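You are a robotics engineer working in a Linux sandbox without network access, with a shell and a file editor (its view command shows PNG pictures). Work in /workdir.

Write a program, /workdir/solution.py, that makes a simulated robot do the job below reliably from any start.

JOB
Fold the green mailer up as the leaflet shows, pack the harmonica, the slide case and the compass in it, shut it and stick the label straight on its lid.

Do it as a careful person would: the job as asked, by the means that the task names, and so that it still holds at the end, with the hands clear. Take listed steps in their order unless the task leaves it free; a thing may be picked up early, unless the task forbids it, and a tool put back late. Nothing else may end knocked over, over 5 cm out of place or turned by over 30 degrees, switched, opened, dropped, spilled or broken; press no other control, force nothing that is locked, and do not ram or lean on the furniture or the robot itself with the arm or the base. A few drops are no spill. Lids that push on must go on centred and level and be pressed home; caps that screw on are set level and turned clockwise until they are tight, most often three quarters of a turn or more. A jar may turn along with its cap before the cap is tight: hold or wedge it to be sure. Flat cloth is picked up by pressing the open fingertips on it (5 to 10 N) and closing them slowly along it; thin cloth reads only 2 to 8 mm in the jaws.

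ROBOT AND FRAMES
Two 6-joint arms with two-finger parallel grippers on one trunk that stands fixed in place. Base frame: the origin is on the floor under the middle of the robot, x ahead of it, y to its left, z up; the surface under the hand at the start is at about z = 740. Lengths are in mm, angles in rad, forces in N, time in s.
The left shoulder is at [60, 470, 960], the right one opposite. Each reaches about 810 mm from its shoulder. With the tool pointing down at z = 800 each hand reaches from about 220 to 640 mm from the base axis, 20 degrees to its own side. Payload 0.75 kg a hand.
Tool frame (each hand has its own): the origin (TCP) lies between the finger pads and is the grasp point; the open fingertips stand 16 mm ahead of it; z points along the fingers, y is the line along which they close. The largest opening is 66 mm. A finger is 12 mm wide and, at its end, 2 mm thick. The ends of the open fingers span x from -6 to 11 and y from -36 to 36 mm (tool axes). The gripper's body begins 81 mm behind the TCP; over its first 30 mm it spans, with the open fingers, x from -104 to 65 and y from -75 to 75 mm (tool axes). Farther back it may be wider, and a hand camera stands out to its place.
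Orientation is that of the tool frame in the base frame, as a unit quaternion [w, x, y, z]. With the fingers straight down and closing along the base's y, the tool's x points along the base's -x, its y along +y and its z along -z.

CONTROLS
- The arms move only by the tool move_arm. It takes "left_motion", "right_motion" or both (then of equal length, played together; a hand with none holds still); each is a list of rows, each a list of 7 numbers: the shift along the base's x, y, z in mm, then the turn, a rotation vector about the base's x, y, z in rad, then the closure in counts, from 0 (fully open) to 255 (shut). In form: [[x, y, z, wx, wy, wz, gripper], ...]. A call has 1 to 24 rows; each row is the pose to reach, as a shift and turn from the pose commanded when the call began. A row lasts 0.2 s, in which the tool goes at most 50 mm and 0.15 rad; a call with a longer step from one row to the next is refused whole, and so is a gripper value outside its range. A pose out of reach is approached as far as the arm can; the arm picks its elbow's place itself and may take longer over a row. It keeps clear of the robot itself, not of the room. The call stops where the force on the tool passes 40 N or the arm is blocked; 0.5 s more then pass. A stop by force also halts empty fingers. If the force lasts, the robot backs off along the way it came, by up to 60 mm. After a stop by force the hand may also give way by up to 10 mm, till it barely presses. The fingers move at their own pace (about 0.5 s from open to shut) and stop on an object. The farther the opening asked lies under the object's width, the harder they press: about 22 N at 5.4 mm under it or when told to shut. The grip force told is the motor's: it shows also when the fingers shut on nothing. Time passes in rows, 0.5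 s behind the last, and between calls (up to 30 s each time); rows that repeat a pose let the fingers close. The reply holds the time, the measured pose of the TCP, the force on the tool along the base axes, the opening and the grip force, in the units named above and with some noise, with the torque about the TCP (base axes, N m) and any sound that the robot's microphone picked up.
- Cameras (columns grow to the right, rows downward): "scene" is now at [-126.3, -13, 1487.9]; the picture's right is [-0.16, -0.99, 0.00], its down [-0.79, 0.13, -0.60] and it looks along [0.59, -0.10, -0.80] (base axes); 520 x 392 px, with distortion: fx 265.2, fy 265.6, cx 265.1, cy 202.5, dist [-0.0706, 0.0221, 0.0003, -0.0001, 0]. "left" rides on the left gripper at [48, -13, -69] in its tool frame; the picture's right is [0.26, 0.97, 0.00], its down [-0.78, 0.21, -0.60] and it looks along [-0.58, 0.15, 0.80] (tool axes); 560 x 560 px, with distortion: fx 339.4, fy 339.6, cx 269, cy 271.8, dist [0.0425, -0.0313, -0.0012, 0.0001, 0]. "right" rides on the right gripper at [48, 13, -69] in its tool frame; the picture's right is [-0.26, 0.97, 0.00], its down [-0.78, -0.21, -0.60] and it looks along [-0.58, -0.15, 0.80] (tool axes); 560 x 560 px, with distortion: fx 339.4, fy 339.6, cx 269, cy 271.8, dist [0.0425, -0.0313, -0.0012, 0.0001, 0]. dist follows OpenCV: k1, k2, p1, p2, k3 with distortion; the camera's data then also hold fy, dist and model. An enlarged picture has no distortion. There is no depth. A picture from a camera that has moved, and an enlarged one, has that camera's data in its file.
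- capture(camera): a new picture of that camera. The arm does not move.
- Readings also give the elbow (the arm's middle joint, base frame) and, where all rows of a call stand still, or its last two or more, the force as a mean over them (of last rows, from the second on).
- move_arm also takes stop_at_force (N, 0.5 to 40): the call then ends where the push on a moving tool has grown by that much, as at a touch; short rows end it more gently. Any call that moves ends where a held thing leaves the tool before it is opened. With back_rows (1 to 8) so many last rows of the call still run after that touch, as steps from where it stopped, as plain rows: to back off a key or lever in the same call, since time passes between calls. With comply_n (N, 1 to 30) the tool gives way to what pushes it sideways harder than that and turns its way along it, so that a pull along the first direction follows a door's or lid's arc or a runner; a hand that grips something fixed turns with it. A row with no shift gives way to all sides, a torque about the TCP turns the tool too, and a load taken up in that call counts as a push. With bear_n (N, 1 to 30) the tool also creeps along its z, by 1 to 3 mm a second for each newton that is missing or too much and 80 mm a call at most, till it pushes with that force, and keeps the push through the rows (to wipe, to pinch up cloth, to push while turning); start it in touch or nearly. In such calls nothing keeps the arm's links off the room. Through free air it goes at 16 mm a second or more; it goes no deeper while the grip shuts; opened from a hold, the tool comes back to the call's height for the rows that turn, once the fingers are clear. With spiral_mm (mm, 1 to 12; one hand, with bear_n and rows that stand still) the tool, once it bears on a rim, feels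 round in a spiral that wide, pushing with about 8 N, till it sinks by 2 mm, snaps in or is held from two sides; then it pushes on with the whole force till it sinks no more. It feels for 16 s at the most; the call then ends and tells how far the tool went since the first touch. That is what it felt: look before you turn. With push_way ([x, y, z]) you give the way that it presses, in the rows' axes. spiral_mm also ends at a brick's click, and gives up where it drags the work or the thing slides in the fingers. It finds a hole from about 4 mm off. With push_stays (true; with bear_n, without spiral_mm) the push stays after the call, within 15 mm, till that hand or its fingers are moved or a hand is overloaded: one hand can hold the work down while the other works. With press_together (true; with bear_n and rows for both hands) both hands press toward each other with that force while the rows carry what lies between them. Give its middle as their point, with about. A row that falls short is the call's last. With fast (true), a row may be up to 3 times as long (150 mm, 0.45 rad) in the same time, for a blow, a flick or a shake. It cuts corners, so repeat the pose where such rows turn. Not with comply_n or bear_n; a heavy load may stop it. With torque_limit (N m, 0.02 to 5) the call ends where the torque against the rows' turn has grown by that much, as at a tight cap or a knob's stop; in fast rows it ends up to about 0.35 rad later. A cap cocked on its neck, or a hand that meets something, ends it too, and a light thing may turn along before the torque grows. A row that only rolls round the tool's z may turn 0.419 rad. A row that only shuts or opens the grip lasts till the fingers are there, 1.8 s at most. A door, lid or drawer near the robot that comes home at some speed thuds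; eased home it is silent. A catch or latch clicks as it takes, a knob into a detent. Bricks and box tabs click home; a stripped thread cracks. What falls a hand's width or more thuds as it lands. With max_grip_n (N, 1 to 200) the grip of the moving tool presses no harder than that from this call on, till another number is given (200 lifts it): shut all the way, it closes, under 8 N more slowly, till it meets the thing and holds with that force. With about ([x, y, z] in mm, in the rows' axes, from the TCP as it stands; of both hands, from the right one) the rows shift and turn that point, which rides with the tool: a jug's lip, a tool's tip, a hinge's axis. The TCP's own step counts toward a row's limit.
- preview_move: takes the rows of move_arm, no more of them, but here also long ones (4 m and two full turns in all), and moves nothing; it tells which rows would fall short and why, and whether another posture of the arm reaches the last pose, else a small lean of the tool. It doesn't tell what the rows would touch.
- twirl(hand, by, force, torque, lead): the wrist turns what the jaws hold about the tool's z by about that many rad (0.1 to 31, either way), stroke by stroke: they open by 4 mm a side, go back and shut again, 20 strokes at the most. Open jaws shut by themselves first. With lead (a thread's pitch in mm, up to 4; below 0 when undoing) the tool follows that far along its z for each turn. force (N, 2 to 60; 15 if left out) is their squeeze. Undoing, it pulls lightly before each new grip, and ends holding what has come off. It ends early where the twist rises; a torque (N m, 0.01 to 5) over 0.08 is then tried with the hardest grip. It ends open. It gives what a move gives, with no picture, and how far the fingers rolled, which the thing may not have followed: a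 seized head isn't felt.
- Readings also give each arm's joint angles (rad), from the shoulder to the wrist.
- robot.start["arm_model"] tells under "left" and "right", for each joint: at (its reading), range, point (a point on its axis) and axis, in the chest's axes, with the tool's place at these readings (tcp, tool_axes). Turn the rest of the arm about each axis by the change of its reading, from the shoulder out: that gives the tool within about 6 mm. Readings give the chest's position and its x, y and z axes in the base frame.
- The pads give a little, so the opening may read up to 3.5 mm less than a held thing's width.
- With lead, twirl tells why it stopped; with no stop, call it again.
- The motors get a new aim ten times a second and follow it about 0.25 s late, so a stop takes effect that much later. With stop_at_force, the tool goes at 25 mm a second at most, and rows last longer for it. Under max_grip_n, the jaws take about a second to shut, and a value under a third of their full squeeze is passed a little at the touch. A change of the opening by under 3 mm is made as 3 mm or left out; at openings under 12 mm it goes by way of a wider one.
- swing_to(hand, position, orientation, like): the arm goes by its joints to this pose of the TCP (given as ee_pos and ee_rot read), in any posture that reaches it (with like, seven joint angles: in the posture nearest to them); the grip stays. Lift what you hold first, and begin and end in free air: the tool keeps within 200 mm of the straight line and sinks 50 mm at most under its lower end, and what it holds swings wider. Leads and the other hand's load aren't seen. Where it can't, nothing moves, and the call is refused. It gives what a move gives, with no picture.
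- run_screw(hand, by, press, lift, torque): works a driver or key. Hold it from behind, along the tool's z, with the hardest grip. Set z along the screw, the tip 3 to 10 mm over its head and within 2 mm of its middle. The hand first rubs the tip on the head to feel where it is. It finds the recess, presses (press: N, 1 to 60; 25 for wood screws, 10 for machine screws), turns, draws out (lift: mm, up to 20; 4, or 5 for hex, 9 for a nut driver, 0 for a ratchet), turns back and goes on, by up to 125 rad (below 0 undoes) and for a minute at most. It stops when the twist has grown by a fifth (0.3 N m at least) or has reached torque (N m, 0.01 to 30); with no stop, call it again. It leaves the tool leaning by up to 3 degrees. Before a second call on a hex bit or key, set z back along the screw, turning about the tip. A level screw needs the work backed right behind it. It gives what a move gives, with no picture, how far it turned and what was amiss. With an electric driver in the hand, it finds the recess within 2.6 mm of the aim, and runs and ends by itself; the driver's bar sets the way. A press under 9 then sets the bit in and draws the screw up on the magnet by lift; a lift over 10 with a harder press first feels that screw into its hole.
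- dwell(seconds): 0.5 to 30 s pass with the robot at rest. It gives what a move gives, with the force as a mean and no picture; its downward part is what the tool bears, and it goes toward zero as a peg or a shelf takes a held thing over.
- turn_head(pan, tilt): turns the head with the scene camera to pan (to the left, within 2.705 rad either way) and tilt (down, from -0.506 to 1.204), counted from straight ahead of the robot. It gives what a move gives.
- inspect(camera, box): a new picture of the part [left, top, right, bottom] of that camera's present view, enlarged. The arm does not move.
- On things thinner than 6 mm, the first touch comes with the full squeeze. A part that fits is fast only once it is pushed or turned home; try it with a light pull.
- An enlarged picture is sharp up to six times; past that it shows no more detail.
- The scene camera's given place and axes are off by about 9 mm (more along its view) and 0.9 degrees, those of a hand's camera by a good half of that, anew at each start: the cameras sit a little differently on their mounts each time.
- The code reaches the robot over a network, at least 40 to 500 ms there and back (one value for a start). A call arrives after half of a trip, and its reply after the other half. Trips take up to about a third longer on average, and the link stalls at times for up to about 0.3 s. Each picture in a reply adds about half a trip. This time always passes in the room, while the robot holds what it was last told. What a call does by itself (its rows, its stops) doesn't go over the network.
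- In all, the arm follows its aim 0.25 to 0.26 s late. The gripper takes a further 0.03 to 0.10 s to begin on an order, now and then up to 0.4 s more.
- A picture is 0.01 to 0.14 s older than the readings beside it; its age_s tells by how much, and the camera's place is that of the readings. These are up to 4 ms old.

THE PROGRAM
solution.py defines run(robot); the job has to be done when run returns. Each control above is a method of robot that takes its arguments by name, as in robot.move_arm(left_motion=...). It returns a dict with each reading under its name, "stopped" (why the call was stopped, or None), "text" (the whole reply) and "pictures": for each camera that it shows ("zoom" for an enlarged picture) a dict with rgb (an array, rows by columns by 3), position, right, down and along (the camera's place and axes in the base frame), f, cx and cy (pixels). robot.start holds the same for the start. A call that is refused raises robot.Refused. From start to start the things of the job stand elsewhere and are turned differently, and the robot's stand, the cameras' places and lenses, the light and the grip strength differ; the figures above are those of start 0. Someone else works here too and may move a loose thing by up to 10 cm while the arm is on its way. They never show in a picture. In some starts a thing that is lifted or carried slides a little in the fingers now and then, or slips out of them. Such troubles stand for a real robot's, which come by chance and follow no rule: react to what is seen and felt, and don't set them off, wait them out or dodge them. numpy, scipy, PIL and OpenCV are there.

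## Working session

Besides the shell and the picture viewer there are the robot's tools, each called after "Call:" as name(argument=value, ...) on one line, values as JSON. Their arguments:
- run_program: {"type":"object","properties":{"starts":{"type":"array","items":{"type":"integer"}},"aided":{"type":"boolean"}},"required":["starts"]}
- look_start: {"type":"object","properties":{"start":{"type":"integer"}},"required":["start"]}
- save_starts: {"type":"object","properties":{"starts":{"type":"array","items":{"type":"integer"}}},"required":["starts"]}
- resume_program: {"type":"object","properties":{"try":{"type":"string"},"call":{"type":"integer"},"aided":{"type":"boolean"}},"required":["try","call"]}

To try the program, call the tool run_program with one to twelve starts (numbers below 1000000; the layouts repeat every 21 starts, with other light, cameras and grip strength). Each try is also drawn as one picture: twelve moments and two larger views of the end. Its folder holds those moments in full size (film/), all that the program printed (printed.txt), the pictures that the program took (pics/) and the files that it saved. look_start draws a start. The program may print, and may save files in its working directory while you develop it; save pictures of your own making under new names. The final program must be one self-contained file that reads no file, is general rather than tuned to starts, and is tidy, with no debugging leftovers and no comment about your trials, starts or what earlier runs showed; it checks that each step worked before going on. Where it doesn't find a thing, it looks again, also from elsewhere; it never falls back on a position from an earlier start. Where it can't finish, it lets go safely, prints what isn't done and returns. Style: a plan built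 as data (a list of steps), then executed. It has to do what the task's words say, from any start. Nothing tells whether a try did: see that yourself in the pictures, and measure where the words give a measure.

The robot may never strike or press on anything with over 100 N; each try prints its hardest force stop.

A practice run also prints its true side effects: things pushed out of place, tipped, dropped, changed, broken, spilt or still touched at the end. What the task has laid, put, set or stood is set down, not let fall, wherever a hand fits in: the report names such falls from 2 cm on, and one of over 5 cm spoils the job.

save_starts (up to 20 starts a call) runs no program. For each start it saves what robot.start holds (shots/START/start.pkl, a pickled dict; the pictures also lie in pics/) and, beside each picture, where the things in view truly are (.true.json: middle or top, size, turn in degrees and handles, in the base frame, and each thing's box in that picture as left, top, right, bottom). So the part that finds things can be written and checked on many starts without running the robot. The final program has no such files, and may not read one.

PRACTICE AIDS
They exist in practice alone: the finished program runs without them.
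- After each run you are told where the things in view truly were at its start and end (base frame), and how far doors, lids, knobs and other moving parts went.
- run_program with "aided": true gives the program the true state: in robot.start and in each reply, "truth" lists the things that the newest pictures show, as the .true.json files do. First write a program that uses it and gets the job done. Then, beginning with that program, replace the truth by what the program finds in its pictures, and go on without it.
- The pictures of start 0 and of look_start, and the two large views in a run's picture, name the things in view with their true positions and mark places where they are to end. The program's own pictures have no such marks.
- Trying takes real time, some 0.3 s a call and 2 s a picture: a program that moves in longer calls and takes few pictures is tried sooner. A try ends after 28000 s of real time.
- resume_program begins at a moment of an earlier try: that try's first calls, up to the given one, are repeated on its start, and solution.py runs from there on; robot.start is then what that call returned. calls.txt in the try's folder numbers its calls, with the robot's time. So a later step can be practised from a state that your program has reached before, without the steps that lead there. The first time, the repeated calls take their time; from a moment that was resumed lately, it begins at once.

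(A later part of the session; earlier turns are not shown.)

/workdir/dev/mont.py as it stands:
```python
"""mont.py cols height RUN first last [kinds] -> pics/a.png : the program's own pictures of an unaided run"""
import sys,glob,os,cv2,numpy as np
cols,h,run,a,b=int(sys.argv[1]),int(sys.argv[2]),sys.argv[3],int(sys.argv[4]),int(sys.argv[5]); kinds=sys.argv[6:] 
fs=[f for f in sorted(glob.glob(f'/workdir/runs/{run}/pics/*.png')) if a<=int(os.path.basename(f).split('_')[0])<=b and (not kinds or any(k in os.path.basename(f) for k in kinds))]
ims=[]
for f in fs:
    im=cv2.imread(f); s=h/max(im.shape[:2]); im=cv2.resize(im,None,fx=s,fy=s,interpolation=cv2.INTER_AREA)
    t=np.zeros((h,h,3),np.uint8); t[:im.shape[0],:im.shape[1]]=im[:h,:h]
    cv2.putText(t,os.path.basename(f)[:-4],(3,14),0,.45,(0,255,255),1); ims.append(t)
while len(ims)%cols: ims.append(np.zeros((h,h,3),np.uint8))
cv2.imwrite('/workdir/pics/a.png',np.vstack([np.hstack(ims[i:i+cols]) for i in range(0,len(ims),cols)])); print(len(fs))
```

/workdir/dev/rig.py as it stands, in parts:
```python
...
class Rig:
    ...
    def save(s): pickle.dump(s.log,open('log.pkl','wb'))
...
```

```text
truly, at the start (base frame, mm): green mailer middle [373.0, 12.0, 741.0], turned -66.0 degrees; harmonica middle [580.0, -503.0, 757.0], turned -156.0 degrees; green mailer inside top [376.0, 14.0, 743.0], turned -66.0 degrees; slide case middle [539.0, -336.0, 756.0], turned -155.0 degrees; compass middle [531.0, -430.0, 756.0], turned -179.0 degrees; label middle [452.0, 373.0, 815.0], turned -104.0 degrees; keepsake board middle [550.0, -423.0, 744.0], turned -159.0 degrees; green mailer left outer wall middle [320.0, 128.0, 741.0], turned to -0.0 degrees (shut 90.0, open 0.0); green mailer back wall middle [451.0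, 47.0, 741.0], turned to -0.0 degrees (shut 90.0, open 0.0); green mailer front wall middle [295.0, -23.0, 741.0], turned to 0.0 degrees (shut 90.0, open 0.0); green mailer left back ear middle [400.0, 156.0, 741.0], turned to 0.0 degrees (shut 90.0, open 0.0); green mailer left front ear middle [247.0, 86.0, 741.0], turned to -0.0 degrees (shut 90.0, open 0.0); green mailer left wall top middle [307.0, 158.0, 741.0], turned to 0.0 degrees (shut 90.0, open 0.0); green mailer left inner wall middle [294.0, 187.0, 741.0], turned to 0.0 degrees (shut 90.0, open 0.0); green mailer right inner wall middle [452.0, -163.0, 741.0], turned to 0.0 degrees (shut 90.0, open 0.0); green mailer right outer wall middle [425.0, -104.0, 741.0], turned to -0.0 degrees (shut 90.0, open 0.0)
truly, at the end (base frame, mm): label middle [403.0, -15.0, 799.0], turned -88.0 degrees; label feeder middle [496.0, 363.0, 777.0], turned -104.0 degrees; keepsake board middle [550.0, -423.0, 744.0], turned -159.0 degrees; green mailer left wall top middle [398.0, 97.0, 800.0], turned to 80.4 degrees (shut 90.0, open 0.0); green mailer right wall top middle [403.0, -93.0, 799.0], turned to 93.5 degrees (shut 90.0, open 0.0); green mailer left front ear middle [366.0, 96.0, 769.0], turned to 89.5 degrees (shut 90.0, open 0.0); green mailer left outer wall middle [398.0, 100.0, 771.0], turned to 89.6 degrees (shut 90.0, open 0.0); green mailer left inner wall middle [398.0, 93.0, 772.0], turned to 98.8 degrees (shut 90.0, open 0.0); green mailer left lid wing middle [399.0, 87.0, 776.0], turned to 94.7 degrees (shut 90.0, open 0.0); green mailer right inner wall middle [403.0, -90.0, 771.0], turned to 85.8 degrees (shut 90.0, open 0.0); green mailer right lid wing middle [403.0, -85.0, 776.0], turned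 to 90.2 degrees (shut 90.0, open 0.0)
truly, parts that move: green mailer left outer wall turns from 90 (shut) to 0 (open) degrees: -0 at the start, -0 to 90.5 on the way, 89.6 at the end; green mailer back wall turns from 90 (shut) to 0 (open) degrees: -0 at the start, -0 to 137.9 on the way, 91 at the end; green mailer front wall turns from 90 (shut) to 0 (open) degrees: 0 at the start, 0 to 141.4 on the way, 89.4 at the end; green mailer left back ear turns from 90 (shut) to 0 (open) degrees: 0 at the start, -1.3 to 152.3 on the way, 89.5 at the end; green mailer left front ear turns from 90 (shut) to 0 (open) degrees: -0 at the start, -13.7 to 152.2 on the way, 89.5 at the end; green mailer left wall top turns from 90 (shut) to 0 (open) degrees: 0 at the start, 0 to 97.8 on the way, 80.4 at the end; green mailer left inner wall turns from 90 (shut) to 0 (open) degrees: 0 at the start, 0 to 107 on the way, 98.8 at the end; green mailer right inner wall turns from 90 (shut) to 0 (open) degrees: 0 at the start, 0 to 109.3 on the way, 85.8 at the end
The mailer is folded, packed, shut and labelled.

start 137: the program ran to its end; ended at 1213 s after 628 calls; force stops 0; side effects: none; picture: runs/131_start137/film.png
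truly, at the start (base frame, mm): green mailer middle [356.0, -4.0, 741.0], turned -90.0 degrees; harmonica middle [378.0, -298.0, 757.0], turned 5.0 degrees; green mailer inside top [360.0, -4.0, 743.0], turned -90.0 degrees; slide case middle [365.0, -468.0, 756.0], turned 6.0 degrees; compass middle [402.0, -382.0, 756.0], turned -18.0 degrees; label middle [367.0, 372.0, 815.0], turned -97.0 degrees; keepsake board middle [382.0, -382.0, 744.0], turned 2.0 degrees; green mailer right inner wall middle [355.0, -196.0, 741.0], turned to 0.0 degrees (shut 90.0, open 0.0); green mailer right wall top middle [355.0, -164.0, 741.0], turned to 0.0 degrees (shut 90.0, open 0.0); green mailer front wall middle [271.0, -4.0, 741.0], turned to 0.0 degrees (shut 90.0, open 0.0); green mailer left front ear middle [272.0, 116.0, 741.0], turned to -0.0 degrees (shut 90.0, open 0.0); green mailer right outer wall middle [355.0, -132.0, 741.0], turned to -0.0 degrees (shut 90.0, open 0.0); green mailer left outer wall middle [357.0, 123.0, 741.0], turned to -0.0 degrees (shut 90.0, open 0.0); green mailer right back ear middle [439.0, -125.0, 741.0], turned to 0.0 degrees (shut 90.0, open 0.0); green mailer left wall top middle [357.0, 156.0, 741.0], turned to 0.0 degrees (shut 90.0, open 0.0); green mailer right front ear middle [271.0, -124.0, 741.0], turned to -0.0 degrees (shut 90.0, open 0.0)
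truly, at the end (base frame, mm): green mailer middle [397.0, 11.0, 741.0], turned -85.0 degrees; label middle [399.0, -5.0, 799.0], turned -86.0 degrees; label feeder middle [412.0, 366.0, 777.0], turned -97.0 degrees; keepsake board middle [381.0, -382.0, 744.0], turned 2.0 degrees; green mailer left wall top middle [389.0, 106.0, 800.0], turned to 81.8 degrees (shut 90.0, open 0.0); green mailer left front ear middle [357.0, 103.0, 769.0], turned to 89.5 degrees (shut 90.0, open 0.0); green mailer left outer wall middle [388.0, 109.0, 771.0], turned to 89.6 degrees (shut 90.0, open 0.0); green mailer left inner wall middle [389.0, 102.0, 772.0], turned to 97.4 degrees (shut 90.0, open 0.0); green mailer right wall top middle [405.0, -84.0, 799.0], turned to 93.6 degrees (shut 90.0, open 0.0); green mailer left lid wing middle [390.0, 96.0, 776.0], turned to 93.7 degrees (shut 90.0, open 0.0); green mailer right outer wall middle [405.0, -87.0, 771.0], turned to 89.5 degrees (shut 90.0, open 0.0); green mailer right inner wall middle [404.0, -80.0, 771.0], turned to 85.7 degrees (shut 90.0, open 0.0); green mailer right lid wing middle [404.0, -75.0, 776.0], turned to 93.4 degrees (shut 90.0, open 0.0)
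truly, parts that move: green mailer right inner wall turns from 90 (shut) to 0 (open) degrees: 0 at the start, 0 to 102.1 on the way, 85.7 at the end; green mailer right wall top turns from 90 (shut) to 0 (open) degrees: 0 at the start, 0 to 99.1 on the way, 93.6 at the end; green mailer front wall turns from 90 (shut) to 0 (open) degrees: 0 at the start, 0 to 140.5 on the way, 89.4 at the end; green mailer left front ear turns from 90 (shut) to 0 (open) degrees: -0 at the start, -11.9 to 149.4 on the way, 89.5 at the end; green mailer right outer wall turns from 90 (shut) to 0 (open) degrees: -0 at the start, -0 to 90.6 on the way, 89.5 at the end; green mailer left outer wall turns from 90 (shut) to 0 (open) degrees: -0 at the start, -0 to 90.4 on the way, 89.6 at the end; green mailer right back ear turns from 90 (shut) to 0 (open) degrees: 0 at the start, -5.8 to 150.9 on the way, 89.5 at the end; green mailer left wall top turns from 90 (shut) to 0 (open) degrees: 0 at the start, -0.1 to 98.1 on the way, 81.8 at the end
The mailer is folded, packed, shut and labelled.

start 138: the program ran to its end; ended at 1280 s after 669 calls; force stops 0; side effects: none; picture: runs/131_start138/film.png
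truly, at the start (base frame, mm): green mailer middle [340.0, 34.0, 741.0], turned -130.0 degrees; harmonica middle [370.0, -379.0, 757.0], turned 87.0 degrees; green mailer inside top [343.0, 31.0, 743.0], turned -130.0 degrees; slide case middle [537.0, -418.0, 756.0], turned 88.0 degrees; compass middle [457.0, -369.0, 756.0], turned 64.0 degrees; label middle [355.0, 336.0, 815.0], turned -85.0 degrees; keepsake board middle [454.0, -388.0, 744.0], turned 84.0 degrees; green mailer front wall middle [274.0, 89.0, 741.0], turned to 0.0 degrees (shut 90.0, open 0.0); green mailer right front ear middle [198.0, -4.0, 741.0], turned to -0.0 degrees (shut 90.0, open 0.0); green mailer right outer wall middle [258.0, -64.0, 741.0], turned to -0.0 degrees (shut 90.0, open 0.0); green mailer right lid wing middle [401.0, -158.0, 741.0], turned to 0.0 degrees (shut 90.0, open 0.0); green mailer right wall top middle [237.0, -89.0, 741.0], turned to 0.0 degrees (shut 90.0, open 0.0); green mailer back wall middle [406.0, -21.0, 741.0], turned to -0.0 degrees (shut 90.0, open 0.0); green mailer right back ear middle [328.0, -112.0, 741.0], turned to 0.0 degrees (shut 90.0, open 0.0); green mailer right inner wall middle [217.0, -113.0, 741.0], turned to 0.0 degrees (shut 90.0, open 0.0); green mailer left front ear middle [352.0, 180.0, 741.0], turned to -0.0 degrees (shut 90.0, open 0.0)
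truly, at the end (base frame, mm): label middle [408.0, -9.0, 799.0], turned -89.0 degrees; label feeder middle [399.0, 340.0, 777.0], turned -85.0 degrees; keepsake board middle [454.0, -388.0, 744.0], turned 84.0 degrees; green mailer left wall top middle [404.0, 103.0, 800.0], turned to 80.4 degrees (shut 90.0, open 0.0); green mailer right wall top middle [408.0, -88.0, 799.0], turned to 93.6 degrees (shut 90.0, open 0.0); green mailer left front ear middle [372.0, 102.0, 769.0], turned to 89.5 degrees (shut 90.0, open 0.0); green mailer left outer wall middle [404.0, 106.0, 771.0], turned to 89.6 degrees (shut 90.0, open 0.0); green mailer left inner wall middle [404.0, 99.0, 772.0], turned to 98.8 degrees (shut 90.0, open 0.0); green mailer left lid wing middle [405.0, 92.0, 776.0], turned to 96.6 degrees (shut 90.0, open 0.0); green mailer right inner wall middle [408.0, -84.0, 771.0], turned to 85.7 degrees (shut 90.0, open 0.0); green mailer right lid wing middle [409.0, -79.0, 776.0], turned to 91.6 degrees (shut 90.0, open 0.0)
truly, parts that move: green mailer front wall turns from 90 (shut) to 0 (open) degrees: 0 at the start, 0 to 141.3 on the way, 89.4 at the end; green mailer right front ear turns from 90 (shut) to 0 (open) degrees: -0 at the start, -13.6 to 147.4 on the way, 89.5 at the end; green mailer right outer wall turns from 90 (shut) to 0 (open) degrees: -0 at the start, -0 to 90.9 on the way, 89.5 at the end; green mailer right lid wing turns from 90 (shut) to 0 (open) degrees: 0 at the start, 0 to 153.6 on the way, 91.6 at the end; green mailer right wall top turns from 90 (shut) to 0 (open) degrees: 0 at the start, 0 to 98.2 on the way, 93.6 at the end; green mailer back wall turns from 90 (shut) to 0 (open) degrees: -0 at the start, -0 to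 137.7 on the way, 91 at the end; green mailer right back ear turns from 90 (shut) to 0 (open) degrees: 0 at the start, -5 to 148.4 on the way, 89.5 at the end; green mailer right inner wall turns from 90 (shut) to 0 (open) degrees: 0 at the start, 0 to 108.5 on the way, 85.7 at the end
The mailer is folded, packed, shut and labelled.

start 139: the program ran to its end; ended at 1292 s after 688 calls; force stops 0; side effects: none; picture: runs/131_start139/film.png
truly, at the start (base frame, mm): green mailer middle [364.0, -22.0, 741.0], turned -79.0 degrees; harmonica middle [419.0, -392.0, 757.0], turned -82.0 degrees; green mailer inside top [368.0, -21.0, 743.0], turned -79.0 degrees; slide case middle [248.0, -388.0, 756.0], turned -81.0 degrees; compass middle [336.0, -420.0, 756.0], turned -105.0 degrees; label middle [370.0, 364.0, 815.0], turned -105.0 degrees; green mailer front wall middle [281.0, -39.0, 741.0], turned to 0.0 degrees (shut 90.0, open 0.0); green mailer back wall middle [448.0, -5.0, 741.0], turned to -0.0 degrees (shut 90.0, open 0.0); green mailer left outer wall middle [339.0, 103.0, 741.0], turned to -0.0 degrees (shut 90.0, open 0.0); green mailer left front ear middle [258.0, 79.0, 741.0], turned to -0.0 degrees (shut 90.0, open 0.0); green mailer left back ear middle [423.0, 112.0, 741.0], turned to 0.0 degrees (shut 90.0, open 0.0); green mailer left wall top middle [332.0, 135.0, 741.0], turned to 0.0 degrees (shut 90.0, open 0.0); green mailer right outer wall middle [389.0, -147.0, 741.0], turned to -0.0 degrees (shut 90.0, open 0.0); green mailer left inner wall middle [326.0, 166.0, 741.0], turned to 0.0 degrees (shut 90.0, open 0.0); green mailer right front ear middle [305.0, -156.0, 741.0], turned to -0.0 degrees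 (shut 90.0, open 0.0); green mailer right back ear middle [470.0, -123.0, 741.0], turned to 0.0 degrees (shut 90.0, open 0.0)
truly, at the end (base frame, mm): label middle [406.0, -4.0, 799.0], turned -87.0 degrees; keepsake board middle [334.0, -400.0, 744.0], turned -85.0 degrees; label feeder middle [413.0, 352.0, 777.0], turned -105.0 degrees; green mailer left wall top middle [402.0, 107.0, 800.0], turned to 80.5 degrees (shut 90.0, open 0.0); green mailer left front ear middle [371.0, 106.0, 769.0], turned to 89.5 degrees (shut 90.0, open 0.0); green mailer left outer wall middle [402.0, 111.0, 771.0], turned to 89.6 degrees (shut 90.0, open 0.0); green mailer left inner wall middle [403.0, 103.0, 772.0], turned to 98.7 degrees (shut 90.0, open 0.0); green mailer right wall top middle [409.0, -83.0, 799.0], turned to 93.4 degrees (shut 90.0, open 0.0); green mailer left lid wing middle [403.0, 98.0, 776.0], turned to 92.8 degrees (shut 90.0, open 0.0); green mailer right outer wall middle [409.0, -86.0, 771.0], turned to 89.5 degrees (shut 90.0, open 0.0); green mailer right inner wall middle [409.0, -79.0, 771.0], turned to 85.9 degrees (shut 90.0, open 0.0); green mailer right lid wing middle [410.0, -74.0, 776.0], turned to 92.9 degrees (shut 90.0, open 0.0)
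truly, parts that move: green mailer front wall turns from 90 (shut) to 0 (open) degrees: 0 at the start, 0 to 143.3 on the way, 89.4 at the end; green mailer back wall turns from 90 (shut) to 0 (open) degrees: -0 at the start, -0 to 138.4 on the way, 90.9 at the end; green mailer left outer wall turns from 90 (shut) to 0 (open) degrees: -0 at the start, -0 to 90.4 on the way, 89.6 at the end; green mailer left front ear turns from 90 (shut) to 0 (open) degrees: -0 at the start, -19.4 to 152.4 on the way, 89.5 at the end; green mailer left back ear turns from 90 (shut) to 0 (open) degrees: 0 at the start, -1.2 to 150.3 on the way, 89.5 at the end; green mailer left wall top turns from 90 (shut) to 0 (open) degrees: 0 at the start, -0.1 to 98.2 on the way, 80.5 at the end; green mailer right outer wall turns from 90 (shut) to 0 (open) degrees: -0 at the start, -0 to 91 on the way, 89.5 at the end; green mailer left inner wall turns from 90 (shut) to 0 (open) degrees: 0 at the start, 0 to 110.2 on the way, 98.7 at the end
The mailer is folded, packed, shut and labelled.

start 140: the program ran to its end; ended at 1216 s after 683 calls; force stops 0; side effects: none; picture: runs/131_start140/film.png
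truly, at the start (base frame, mm): green mailer middle [325.0, -72.0, 741.0], turned -64.0 degrees; harmonica middle [521.0, -322.0, 757.0], turned 28.0 degrees; green mailer inside top [329.0, -70.0, 743.0], turned -64.0 degrees; slide case middle [575.0, -485.0, 756.0], turned 29.0 degrees; compass middle [575.0, -391.0, 756.0], turned 5.0 degrees; label middle [415.0, 301.0, 815.0], turned -103.0 degrees; green mailer back wall middle [402.0, -34.0, 741.0], turned to -0.0 degrees (shut 90.0, open 0.0); green mailer left back ear middle [347.0, 73.0, 741.0], turned to 0.0 degrees (shut 90.0, open 0.0); green mailer left outer wall middle [269.0, 43.0, 741.0], turned to -0.0 degrees (shut 90.0, open 0.0); green mailer left wall top middle [254.0, 72.0, 741.0], turned to 0.0 degrees (shut 90.0, open 0.0); green mailer left lid wing middle [430.0, 101.0, 741.0], turned to 0.0 degrees (shut 90.0, open 0.0); green mailer lid middle [477.0, 4.0, 741.0], turned to -0.0 degrees (shut 90.0, open 0.0); green mailer left inner wall middle [240.0, 100.0, 741.0], turned to 0.0 degrees (shut 90.0, open 0.0); green mailer front wall middle [249.0, -109.0, 741.0], turned to 0.0 degrees (shut 90.0, open 0.0); green mailer right back ear middle [454.0, -142.0, 741.0], turned to 0.0 degrees (shut 90.0, open 0.0); green mailer right outer wall middle [382.0, -186.0, 741.0], turned to -0.0 degrees (shut 90.0, open 0.0)
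truly, at the end (base frame, mm): label middle [408.0, -6.0, 799.0], turned -86.0 degrees; label feeder middle [458.0, 292.0, 777.0], turned -103.0 degrees; keepsake board middle [557.0, -399.0, 744.0], turned 25.0 degrees; green mailer left wall top middle [399.0, 104.0, 800.0], turned to 79.8 degrees (shut 90.0, open 0.0); green mailer left front ear middle [368.0, 103.0, 769.0], turned to 89.5 degrees (shut 90.0, open 0.0); green mailer left outer wall middle [399.0, 108.0, 771.0], turned to 89.6 degrees (shut 90.0, open 0.0); green mailer left inner wall middle [400.0, 101.0, 772.0], turned to 99.4 degrees (shut 90.0, open 0.0); green mailer right wall top middle [409.0, -86.0, 799.0], turned to 93.6 degrees (shut 90.0, open 0.0); green mailer left lid wing middle [401.0, 95.0, 776.0], turned to 93.1 degrees (shut 90.0, open 0.0); green mailer right outer wall middle [410.0, -89.0, 771.0], turned to 89.5 degrees (shut 90.0, open 0.0); green mailer right inner wall middle [409.0, -82.0, 771.0], turned to 85.7 degrees (shut 90.0, open 0.0); green mailer right lid wing middle [410.0, -77.0, 776.0], turned to 90.9 degrees (shut 90.0, open 0.0)
truly, parts that move: green mailer back wall turns from 90 (shut) to 0 (open) degrees: -0 at the start, -0 to 137.7 on the way, 90.9 at the end; green mailer left back ear turns from 90 (shut) to 0 (open) degrees: 0 at the start, -1.2 to 150.6 on the way, 89.5 at the end; green mailer left outer wall turns from 90 (shut) to 0 (open) degrees: -0 at the start, -0 to 90.4 on the way, 89.6 at the end; green mailer left wall top turns from 90 (shut) to 0 (open) degrees: 0 at the start, -0.1 to 98.1 on the way, 79.8 at the end; green mailer left lid wing turns from 90 (shut) to 0 (open) degrees: 0 at the start, -0.4 to 156.1 on the way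, 93.1 at the end; green mailer lid turns from 90 (shut) to 0 (open) degrees: -0 at the start, -3.7 to 91.5 on the way, 91.5 at the end; green mailer left inner wall turns from 90 (shut) to 0 (open) degrees: 0 at the start, 0 to 106.8 on the way, 99.4 at the end; green mailer front wall turns from 90 (shut) to 0 (open) degrees: 0 at the start, 0 to 140.9 on the way, 89.4 at the end
The mailer is folded, packed, shut and labelled.

start 141: the program ran to its end; ended at 1283 s after 635 calls; force stops 0; side effects: none; picture: runs/131_start141/film.png
truly, at the start (base frame, mm): green mailer middle [278.0, 59.0, 741.0], turned -77.0 degrees; harmonica middle [364.0, -354.0, 757.0], turned 82.0 degrees; green mailer inside top [282.0, 60.0, 743.0], turned -77.0 degrees; slide case middle [527.0, -406.0, 756.0], turned 83.0 degrees; compass middle [452.0, -351.0, 756.0], turned 59.0 degrees; label middle [365.0, 407.0, 815.0], turned -98.0 degrees; keepsake board middle [448.0, -370.0, 744.0], turned 79.0 degrees; green mailer back wall middle [362.0, 78.0, 741.0], turned to -0.0 degrees (shut 90.0, open 0.0); green mailer front wall middle [195.0, 40.0, 741.0], turned to 0.0 degrees (shut 90.0, open 0.0); green mailer left outer wall middle [250.0, 183.0, 741.0], turned to -0.0 degrees (shut 90.0, open 0.0); green mailer left back ear middle [334.0, 194.0, 741.0], turned to 0.0 degrees (shut 90.0, open 0.0); green mailer left front ear middle [170.0, 157.0, 741.0], turned to -0.0 degrees (shut 90.0, open 0.0); green mailer left wall top middle [243.0, 215.0, 741.0], turned to 0.0 degrees (shut 90.0, open 0.0); green mailer right outer wall middle [306.0, -65.0, 741.0], turned to -0.0 degrees (shut 90.0, open 0.0); green mailer right back ear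 middle [387.0, -39.0, 741.0], turned to 0.0 degrees (shut 90.0, open 0.0); green mailer right front ear middle [222.0, -76.0, 741.0], turned to -0.0 degrees (shut 90.0, open 0.0)
truly, at the end (base frame, mm): label middle [408.0, -8.0, 799.0], turned -89.0 degrees; label feeder middle [410.0, 401.0, 777.0], turned -98.0 degrees; keepsake board middle [446.0, -370.0, 744.0], turned 79.0 degrees; green mailer left wall top middle [403.0, 106.0, 800.0], turned to 80.5 degrees (shut 90.0, open 0.0); green mailer left front ear middle [371.0, 105.0, 769.0], turned to 89.5 degrees (shut 90.0, open 0.0); green mailer left outer wall middle [403.0, 109.0, 771.0], turned to 89.6 degrees (shut 90.0, open 0.0); green mailer right wall top middle [407.0, -85.0, 799.0], turned to 93.7 degrees (shut 90.0, open 0.0); green mailer left inner wall middle [403.0, 102.0, 772.0], turned to 98.7 degrees (shut 90.0, open 0.0); green mailer left lid wing middle [404.0, 95.0, 776.0], turned to 96.7 degrees (shut 90.0, open 0.0); green mailer right outer wall middle [407.0, -88.0, 771.0], turned to 89.5 degrees (shut 90.0, open 0.0); green mailer right inner wall middle [407.0, -81.0, 771.0], turned to 85.5 degrees (shut 90.0, open 0.0); green mailer right lid wing middle [407.0, -75.0, 776.0], turned to 93.0 degrees (shut 90.0, open 0.0)
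truly, parts that move: green mailer back wall turns from 90 (shut) to 0 (open) degrees: -0 at the start, -0 to 138 on the way, 91 at the end; green mailer front wall turns from 90 (shut) to 0 (open) degrees: 0 at the start, 0 to 142.2 on the way, 89.4 at the end; green mailer left outer wall turns from 90 (shut) to 0 (open) degrees: -0 at the start, -0 to 90.5 on the way, 89.6 at the end; green mailer left back ear turns from 90 (shut) to 0 (open) degrees: 0 at the start, -1.2 to 153.7 on the way, 89.5 at the end; green mailer left front ear turns from 90 (shut) to 0 (open) degrees: -0 at the start, -16.1 to 152.7 on the way, 89.5 at the end; green mailer left wall top turns from 90 (shut) to 0 (open) degrees: 0 at the start, 0 to 98.2 on the way, 80.5 at the end; green mailer right outer wall turns from 90 (shut) to 0 (open) degrees: -0 at the start, -0 to 91.1 on the way, 89.5 at the end; green mailer right back ear turns from 90 (shut) to 0 (open) degrees: 0 at the start, -3.9 to 151.8 on the way, 89.5 at the end
The mailer is folded, packed, shut and labelled.

start 142: the program ran to its end; ended at 1210 s after 688 calls; force stops 0; side effects: none; picture: runs/131_start142/film.png
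truly, at the start (base frame, mm): green mailer middle [346.0, -84.0, 741.0], turned -55.0 degrees; harmonica middle [626.0, -477.0, 757.0], turned -138.0 degrees; green mailer inside top [350.0, -82.0, 743.0], turned -55.0 degrees; slide case middle [534.0, -333.0, 756.0], turned -137.0 degrees; compass middle [557.0, -424.0, 756.0], turned -161.0 degrees; label middle [403.0, 354.0, 815.0], turned -85.0 degrees; keepsake board middle [572.0, -411.0, 744.0], turned -141.0 degrees; green mailer left outer wall middle [274.0, 21.0, 741.0], turned to -0.0 degrees (shut 90.0, open 0.0); green mailer left wall top middle [256.0, 48.0, 741.0], turned to 0.0 degrees (shut 90.0, open 0.0); green mailer right inner wall middle [455.0, -242.0, 741.0], turned to 0.0 degrees (shut 90.0, open 0.0); green mailer left back ear middle [348.0, 62.0, 741.0], turned to 0.0 degrees (shut 90.0, open 0.0); green mailer left inner wall middle [238.0, 74.0, 741.0], turned to 0.0 degrees (shut 90.0, open 0.0); green mailer left front ear middle [209.0, -33.0, 741.0], turned to -0.0 degrees (shut 90.0, open 0.0); green mailer right wall top middle [437.0, -216.0, 741.0], turned to 0.0 degrees (shut 90.0, open 0.0); green mailer right front ear middle [345.0, -230.0, 741.0], turned to -0.0 degrees (shut 90.0, open 0.0); green mailer back wall middle [417.0, -35.0, 741.0], turned to -0.0 degrees (shut 90.0, open 0.0)
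truly, at the end (base frame, mm): label middle [408.0, -9.0, 799.0], turned -87.0 degrees; label feeder middle [447.0, 358.0, 777.0], turned -85.0 degrees; keepsake board middle [572.0, -411.0, 744.0], turned -141.0 degrees; green mailer left wall top middle [401.0, 103.0, 800.0], turned to 79.7 degrees (shut 90.0, open 0.0); green mailer left front ear middle [369.0, 102.0, 769.0], turned to 89.5 degrees (shut 90.0, open 0.0); green mailer left outer wall middle [401.0, 107.0, 771.0], turned to 89.6 degrees (shut 90.0, open 0.0); green mailer left inner wall middle [401.0, 100.0, 772.0], turned to 99.5 degrees (shut 90.0, open 0.0); green mailer right wall top middle [412.0, -87.0, 799.0], turned to 93.7 degrees (shut 90.0, open 0.0); green mailer left lid wing middle [402.0, 93.0, 776.0], turned to 96.1 degrees (shut 90.0, open 0.0); green mailer right outer wall middle [412.0, -90.0, 771.0], turned to 89.5 degrees (shut 90.0, open 0.0); green mailer right inner wall middle [411.0, -83.0, 771.0], turned to 85.6 degrees (shut 90.0, open 0.0); green mailer right lid wing middle [412.0, -77.0, 776.0], turned to 94.4 degrees (shut 90.0, open 0.0)
truly, parts that move: green mailer left outer wall turns from 90 (shut) to 0 (open) degrees: -0 at the start, -0 to 90.4 on the way, 89.6 at the end; green mailer left wall top turns from 90 (shut) to 0 (open) degrees: 0 at the start, 0 to 98.1 on the way, 79.7 at the end; green mailer right inner wall turns from 90 (shut) to 0 (open) degrees: 0 at the start, 0 to 110.2 on the way, 85.6 at the end; green mailer left back ear turns from 90 (shut) to 0 (open) degrees: 0 at the start, -1.2 to 149.8 on the way, 89.5 at the end; green mailer left inner wall turns from 90 (shut) to 0 (open) degrees: 0 at the start, 0 to 108.7 on the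 way, 99.5 at the end; green mailer left front ear turns from 90 (shut) to 0 (open) degrees: -0 at the start, -20.8 to 151.2 on the way, 89.5 at the end; green mailer right wall top turns from 90 (shut) to 0 (open) degrees: 0 at the start, 0 to 98.9 on the way, 93.7 at the end; green mailer right front ear turns from 90 (shut) to 0 (open) degrees: -0 at the start, -20.8 to 147.2 on the way, 89.5 at the end
The mailer is folded, packed, shut and labelled.

start 143: the program ran to its end; ended at 1149 s after 647 calls; force stops 0; side effects: none; picture: runs/131_start143/film.png
truly, at the start (base frame, mm): green mailer middle [295.0, -22.0, 741.0], turned -115.0 degrees; harmonica middle [305.0, -449.0, 757.0], turned 168.0 degrees; green mailer inside top [299.0, -24.0, 743.0], turned -115.0 degrees; slide case middle [368.0, -289.0, 756.0], turned 169.0 degrees; compass middle [307.0, -361.0, 756.0], turned 145.0 degrees; label middle [348.0, 353.0, 815.0], turned -55.0 degrees; green mailer left outer wall middle [350.0, 93.0, 741.0], turned to -0.0 degrees (shut 90.0, open 0.0); green mailer left back ear middle [422.0, 50.0, 741.0], turned to 0.0 degrees (shut 90.0, open 0.0); green mailer left wall top middle [363.0, 122.0, 741.0], turned to 0.0 degrees (shut 90.0, open 0.0); green mailer back wall middle [373.0, -59.0, 741.0], turned to -0.0 degrees (shut 90.0, open 0.0); green mailer left front ear middle [270.0, 122.0, 741.0], turned to -0.0 degrees (shut 90.0, open 0.0); green mailer left inner wall middle [377.0, 151.0, 741.0], turned to 0.0 degrees (shut 90.0, open 0.0); green mailer front wall middle [218.0, 14.0, 741.0], turned to 0.0 degrees (shut 90.0, open 0.0); green mailer left lid wing middle [495.0, 3.0, 741.0], turned to 0.0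 degrees (shut 90.0, open 0.0); green mailer lid middle [448.0, -95.0, 741.0], turned to -0.0 degrees (shut 90.0, open 0.0); green mailer right outer wall middle [241.0, -138.0, 741.0], turned to -0.0 degrees (shut 90.0, open 0.0)
truly, at the end (base frame, mm): green mailer middle [403.0, 29.0, 741.0], turned -84.0 degrees; label middle [407.0, 12.0, 799.0], turned -84.0 degrees; label feeder middle [385.0, 379.0, 777.0], turned -55.0 degrees; keepsake board middle [327.0, -366.0, 744.0], turned 165.0 degrees; green mailer left wall top middle [393.0, 123.0, 800.0], turned to 80.5 degrees (shut 90.0, open 0.0); green mailer left front ear middle [361.0, 120.0, 769.0], turned to 89.5 degrees (shut 90.0, open 0.0); green mailer left outer wall middle [393.0, 127.0, 771.0], turned to 89.6 degrees (shut 90.0, open 0.0); green mailer left inner wall middle [393.0, 120.0, 772.0], turned to 98.7 degrees (shut 90.0, open 0.0); green mailer left lid wing middle [395.0, 113.0, 776.0], turned to 96.6 degrees (shut 90.0, open 0.0); green mailer right wall top middle [413.0, -66.0, 799.0], turned to 93.6 degrees (shut 90.0, open 0.0); green mailer right outer wall middle [413.0, -69.0, 771.0], turned to 89.5 degrees (shut 90.0, open 0.0)
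truly, parts that move: green mailer left outer wall turns from 90 (shut) to 0 (open) degrees: -0 at the start, -0 to 90.5 on the way, 89.6 at the end; green mailer left back ear turns from 90 (shut) to 0 (open) degrees: 0 at the start, -1.2 to 155.4 on the way, 89.5 at the end; green mailer left wall top turns from 90 (shut) to 0 (open) degrees: 0 at the start, 0 to 98.7 on the way, 80.5 at the end; green mailer back wall turns from 90 (shut) to 0 (open) degrees: -0 at the start, -0 to 139 on the way, 91 at the end; green mailer left front ear turns from 90 (shut) to 0 (open) degrees: -0 at the start, -15.8 to 148.5 on the way, 89.5 at the end; green mailer left inner wall turns from 90 (shut) to 0 (open) degrees: 0 at the start, 0 to 107.3 on the way, 98.7 at the end; green mailer front wall turns from 90 (shut) to 0 (open) degrees: 0 at the start, 0 to 142.1 on the way, 89.4 at the end; green mailer left lid wing turns from 90 (shut) to 0 (open) degrees: 0 at the start, -4.3 to 162.4 on the way, 96.6 at the end
The mailer is folded, packed, shut and labelled.

start 144: the program ran to its end; ended at 1296 s after 669 calls; force stops 0; side effects: none; picture: runs/131_start144/film.png
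truly, at the start (base frame, mm): green mailer middle [341.0, 34.0, 741.0], turned -56.0 degrees; harmonica middle [383.0, -520.0, 757.0], turned 172.0 degrees; green mailer inside top [344.0, 36.0, 743.0], turned -56.0 degrees; slide case middle [436.0, -357.0, 756.0], turned 173.0 degrees; compass middle [380.0, -432.0, 756.0], turned 149.0 degrees; label middle [363.0, 324.0, 815.0], turned -82.0 degrees; keepsake board middle [400.0, -436.0, 744.0], turned 169.0 degrees; green mailer back wall middle [412.0, 82.0, 741.0], turned to -0.0 degrees (shut 90.0, open 0.0); green mailer front wall middle [270.0, -14.0, 741.0], turned to 0.0 degrees (shut 90.0, open 0.0); green mailer right outer wall middle [412.0, -72.0, 741.0], turned to -0.0 degrees (shut 90.0, open 0.0); green mailer right back ear middle [478.0, -18.0, 741.0], turned to 0.0 degrees (shut 90.0, open 0.0); green mailer right front ear middle [338.0, -113.0, 741.0], turned to -0.0 degrees (shut 90.0, open 0.0); green mailer left outer wall middle [269.0, 139.0, 741.0], turned to -0.0 degrees (shut 90.0, open 0.0); green mailer right wall top middle [430.0, -98.0, 741.0], turned to 0.0 degrees (shut 90.0, open 0.0); green mailer left back ear middle [343.0, 180.0, 741.0], turned to 0.0 degrees (shut 90.0, open 0.0); green mailer lid middle [481.0, 129.0, 741.0], turned to -0.0 degrees (shut 90.0, open 0.0)
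truly, at the end (base frame, mm): label middle [405.0, -9.0, 799.0], turned -89.0 degrees; label feeder middle [408.0, 330.0, 777.0], turned -82.0 degrees; keepsake board middle [400.0, -436.0, 744.0], turned 169.0 degrees; green mailer left wall top middle [400.0, 103.0, 800.0], turned to 80.2 degrees (shut 90.0, open 0.0); green mailer left front ear middle [369.0, 102.0, 769.0], turned to 89.5 degrees (shut 90.0, open 0.0); green mailer left outer wall middle [400.0, 106.0, 771.0], turned to 89.6 degrees (shut 90.0, open 0.0); green mailer left inner wall middle [400.0, 99.0, 772.0], turned to 99.0 degrees (shut 90.0, open 0.0); green mailer left lid wing middle [401.0, 93.0, 776.0], turned to 95.3 degrees (shut 90.0, open 0.0); green mailer right wall top middle [407.0, -87.0, 799.0], turned to 93.6 degrees (shut 90.0, open 0.0); green mailer right outer wall middle [407.0, -91.0, 771.0], turned to 89.5 degrees (shut 90.0, open 0.0); green mailer right inner wall middle [407.0, -84.0, 771.0], turned to 85.7 degrees (shut 90.0, open 0.0); green mailer right lid wing middle [407.0, -79.0, 776.0], turned to 91.9 degrees (shut 90.0, open 0.0)
truly, parts that move: green mailer back wall turns from 90 (shut) to 0 (open) degrees: -0 at the start, -0 to 138.3 on the way, 90.9 at the end; green mailer front wall turns from 90 (shut) to 0 (open) degrees: 0 at the start, 0 to 141.6 on the way, 89.4 at the end; green mailer right outer wall turns from 90 (shut) to 0 (open) degrees: -0 at the start, -0 to 93 on the way, 89.5 at the end; green mailer right back ear turns from 90 (shut) to 0 (open) degrees: 0 at the start, -4.2 to 151.7 on the way, 89.5 at the end; green mailer right front ear turns from 90 (shut) to 0 (open) degrees: -0 at the start, -14.1 to 147.7 on the way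, 89.5 at the end; green mailer left outer wall turns from 90 (shut) to 0 (open) degrees: -0 at the start, -0 to 90.5 on the way, 89.6 at the end; green mailer right wall top turns from 90 (shut) to 0 (open) degrees: 0 at the start, 0 to 98.5 on the way, 93.6 at the end; green mailer left back ear turns from 90 (shut) to 0 (open) degrees: 0 at the start, -1.2 to 153.6 on the way, 89.5 at the end
The mailer is folded, packed, shut and labelled.
```

```bash
cd /workdir && cat > dev/ends.py <<'EOF'
"""ends.py RUN first last -> pics/a.png : packed and final state of each start"""
import glob,os,sys
from PIL import Image, ImageDraw
run,a,b=sys.argv[1],int(sys.argv[2]),int(sys.argv[3])
W=Image.new('RGB',(6*270,4*205))
for i,s in enumerate(range(a,b+1)):
    im=Image.open(sorted(glob.glob(f'runs/{run}_start{s}/pics/*_right.png'))[-1]).convert('RGB').crop((60,0,460,303)).resize((270,205)); ImageDraw.Draw(im).text((5,5),str(s),fill='red')
    W.paste(im,(i%6*270,i//6*410))
    im=Image.open(sorted(glob.glob(f'runs/{run}_start{s}/pics/*_zoom.png'))[-2]).convert('RGB'); im.thumbnail((270,205))
    W.paste(im,(i%6*270,i//6*410+205))
W.save('pics/a.png')
EOF
python3 dev/ends.py 131 133 144; sed -n 66,100p runs/131_start134/calls.txt | tr '\n' ';'
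```

```text
66 66.4 s capture;67 66.6 s inspect;68 66.8 s inspect;69 67.3 s inspect;70 67.7 s inspect;71 67.9 s inspect;72 69.8 s swing_to;73 71.1 s swing_to;74 72.8 s swing_to;75 72.9 s inspect;76 74.6 s move_arm;77 76.6 s move_arm;78 76.7 s inspect;79 80.8 s move_arm;80 81.6 s swing_to;81 82.4 s swing_to;82 83.6 s move_arm;83 85.8 s move_arm;84 87.0 s move_arm;85 89.2 s move_arm;86 90.5 s swing_to;87 91.8 s swing_to;88 93.1 s swing_to;89 94.4 s swing_to;90 94.5 s inspect;91 94.9 s inspect;92 96.9 s swing_to;93 98.3 s swing_to;94 99.6 s swing_to;95 101.0 s swing_to;96 101.0 s inspect;97 102.9 s move_arm;98 104.9 s move_arm;99 105.0 s inspect;100 107.5 s move_arm;
```

View /workdir/pics/a.png

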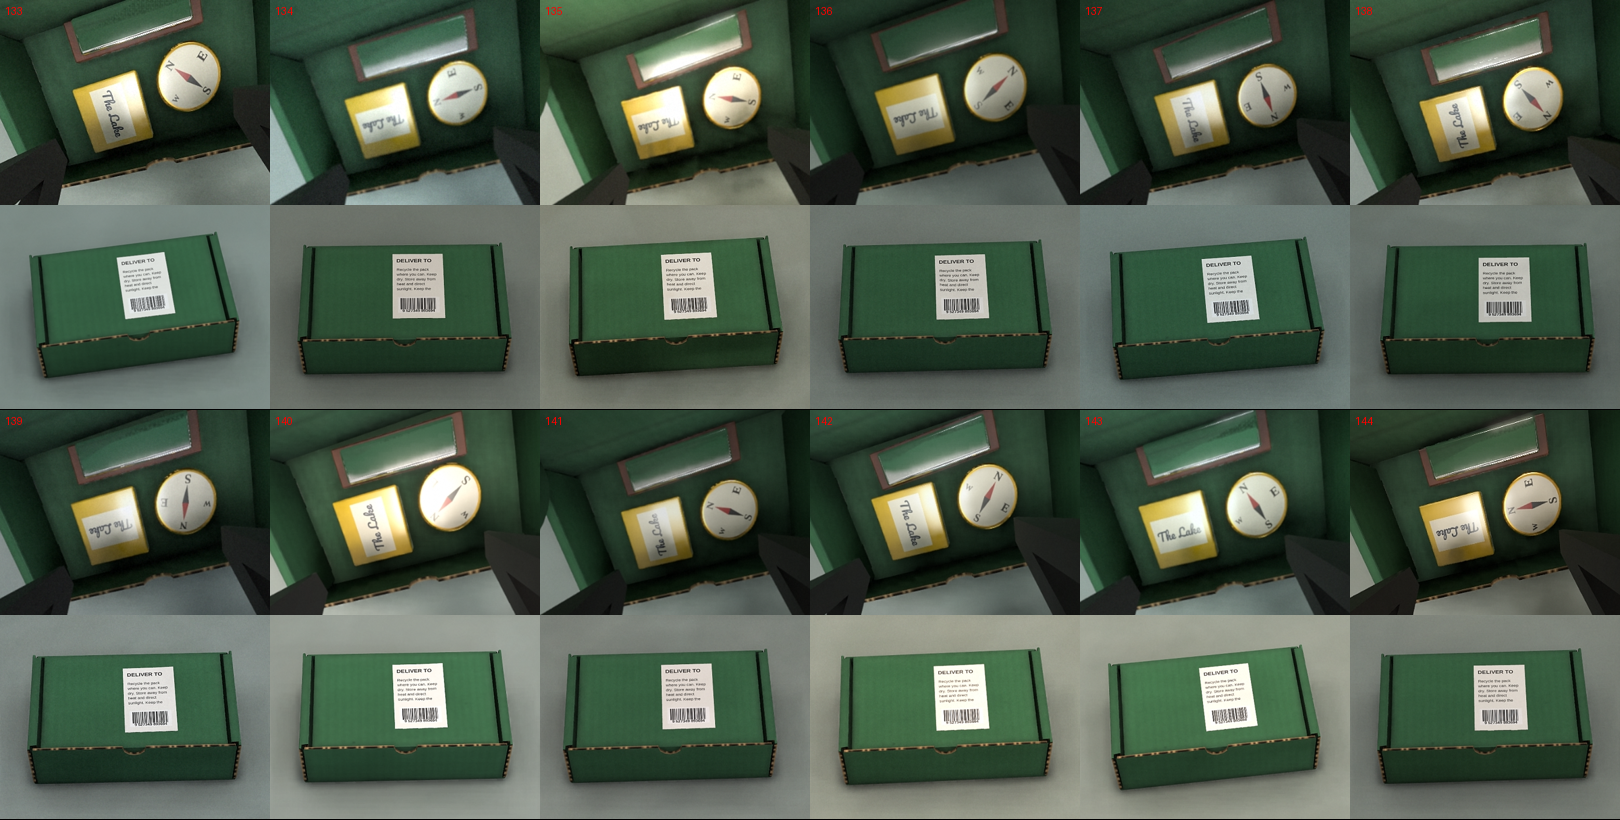

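```bash
cd /workdir && cat > solution.py <<'EOF'
def run(robot):
    s=robot.start
    print(s['text'][:1100])
    robot.inspect(camera='scene',box=[110,120,430,360])
    robot.capture(camera='left')
EOF
```

```text
(no output)
```

Call:
resume_program(try="131_start134", call=79, aided=true)

```text
start 134: the program ran to its end; ended at 81 s after 2 calls; force stops 1, the hardest at 40 N; side effects: ml box back is still touched; picture: runs/132_start134/film.png
truly, at the start (base frame, mm): green mailer middle [281.0, -88.0, 741.0], turned -72.0 degrees; harmonica middle [530.0, -332.0, 757.0], turned -2.0 degrees; green mailer inside top [285.0, -86.0, 743.0], turned -72.0 degrees; slide case middle [495.0, -499.0, 756.0], turned -1.0 degrees; compass middle [542.0, -418.0, 756.0], turned -25.0 degrees; label middle [357.0, 317.0, 815.0], turned -99.0 degrees; green mailer left back ear middle [324.0, 52.0, 741.0], turned to 0.0 degrees (shut 90.0, open 0.0); green mailer left lid wing middle [409.0, 68.0, 741.0], turned to 0.0 degrees (shut 90.0, open 0.0); green mailer back wall middle [362.0, -61.0, 741.0], turned to -0.0 degrees (shut 90.0, open 0.0); green mailer lid middle [442.0, -35.0, 741.0], turned to -0.0 degrees (shut 90.0, open 0.0); green mailer left outer wall middle [241.0, 34.0, 741.0], turned to -0.0 degrees (shut 90.0, open 0.0); keepsake board middle [523.0, -416.0, 744.0], turned -5.0 degrees; green mailer left wall top middle [231.0, 64.0, 741.0], turned to 0.0 degrees (shut 90.0, open 0.0); green mailer left inner wall middle [222.0, 95.0, 741.0], turned to 0.0 degrees (shut 90.0, open 0.0); green mailer tuck flap middle [518.0, -10.0, 741.0], turned to -0.0 degrees (shut 90.0, open 0.0); green mailer right inner wall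 middle [340.0, -270.0, 741.0], turned to 0.0 degrees (shut 90.0, open 0.0)
truly, at the end (base frame, mm): green mailer middle [359.0, -43.0, 742.0], turned -84.0 degrees; harmonica middle [530.0, -332.0, 757.0], turned -2.0 degrees; green mailer inside top [363.0, -43.0, 743.0], turned -84.0 degrees; slide case middle [495.0, -499.0, 756.0], turned -1.0 degrees; compass middle [542.0, -418.0, 756.0], turned -25.0 degrees; label middle [357.0, 317.0, 815.0], turned -99.0 degrees; green mailer left back ear middle [429.0, 85.0, 742.0], turned to 0.2 degrees (shut 90.0, open 0.0); green mailer right back ear middle [456.0, -153.0, 742.0], turned to 0.1 degrees (shut 90.0, open 0.0); green mailer back wall middle [444.0, -34.0, 741.0], turned to 0.0 degrees (shut 90.0, open 0.0); green mailer right outer wall middle [373.0, -170.0, 742.0], turned to 0.1 degrees (shut 90.0, open 0.0); green mailer left outer wall middle [345.0, 84.0, 742.0], turned to 0.2 degrees (shut 90.0, open 0.0); green mailer left lid wing middle [516.0, 83.0, 742.0], turned to 0.1 degrees (shut 90.0, open 0.0); green mailer right lid wing middle [540.0, -132.0, 742.0], turned to 0.1 degrees (shut 90.0, open 0.0); green mailer right wall top middle [377.0, -202.0, 742.0], turned to -0.0 degrees (shut 90.0, open 0.0); green mailer left wall top middle [341.0, 116.0, 742.0], turned to 0.0 degrees (shut 90.0, open 0.0); green mailer lid middle [527.0, -24.0, 742.0], turned to 0.0 degrees (shut 90.0, open 0.0)
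truly, parts that move: green mailer left back ear turns from 90 (shut) to 0 (open) degrees: 0 at the start, 0 to 0.2 on the way, 0.2 at the end; green mailer left lid wing turns from 90 (shut) to 0 (open) degrees: 0 at the start, 0 to 0.1 on the way, 0.1 at the end; green mailer back wall turns from 90 (shut) to 0 (open) degrees: -0 at the start, -0 to -0 on the way, 0 at the end; green mailer lid turns from 90 (shut) to 0 (open) degrees: -0 at the start, -0 to -0 on the way, 0 at the end; green mailer left outer wall turns from 90 (shut) to 0 (open) degrees: -0 at the start, -0 to 0.2 on the way, 0.2 at the end; green mailer left wall top turns from 90 (shut) to 0 (open) degrees: 0 at the start, 0 to 0 on the way, 0 at the end; green mailer left inner wall turns from 90 (shut) to 0 (open) degrees: 0 at the start, 0 to 0 on the way, 0 at the end; green mailer tuck flap turns from 90 (shut) to 0 (open) degrees: -0 at the start, -0 to -0 on the way, -0 at the end
time: 80.8
left_ee_pos: [430.7, 51.5, 764.0]
left_ee_rot: [-0.008, -0.046, 0.971, -0.234]
left_ft_force: [3.2, -2.7, 0.6]
left_moment: [0.0, 0.06, 0.01]
left_width: 0.0
left_grasp_force: 0.0
left_joint angles: [0.726, 0.801, 0.0, 1.429, 0.579, 0.663, 0.4]
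left_elbow: [252.2, 299.8, 1126.2]
right_ee_pos: [435.3, -111.0, 758.2]
right_ee_rot: [0.023, -0.01, 0.976, 0.217]
right_ft_force: [7.5, 4.6, 2.6]
right_moment: [0.02, 0.11, 0.03]
right_width: 0.0
right_grasp_force: 24.5
right_joint angles: [0.642, 0.717, 0.0, 1.62, 0.607, 0.586, 0.145]
right_elbow: [253.9, -325.0, 1146.9]
left joints allow a turn about the tool's z of: [3.316, -2.618]
right joints allow a turn about the tool's z of: [2.793, -3.142]
chest position: [0.0, -0.0, 960.1]
chest axes: [[1.0, 0.0, 0.0], [0.0, 1.0, 0.0], [0.0, 0.0, 1.0]]
head pan, tilt: [-0.002, 0.948]
stops so far: 1, the hardest at 40 N
stopped in row 17 (left hand): the force on the tool passed its limit at 40 N (the readings are from after the stop); the commanded pose is now the measured one
```

```bash
cd /workdir && cp dev/solution_131.py solution.py; ls runs/132_start134/pics | tail -6; python3 dev/mont.py 2 640 132_start134 0 9999 zoom left | tail -1
```

```text
094_zoom.json
094_zoom.png
095_left.json
095_left.png
2
```

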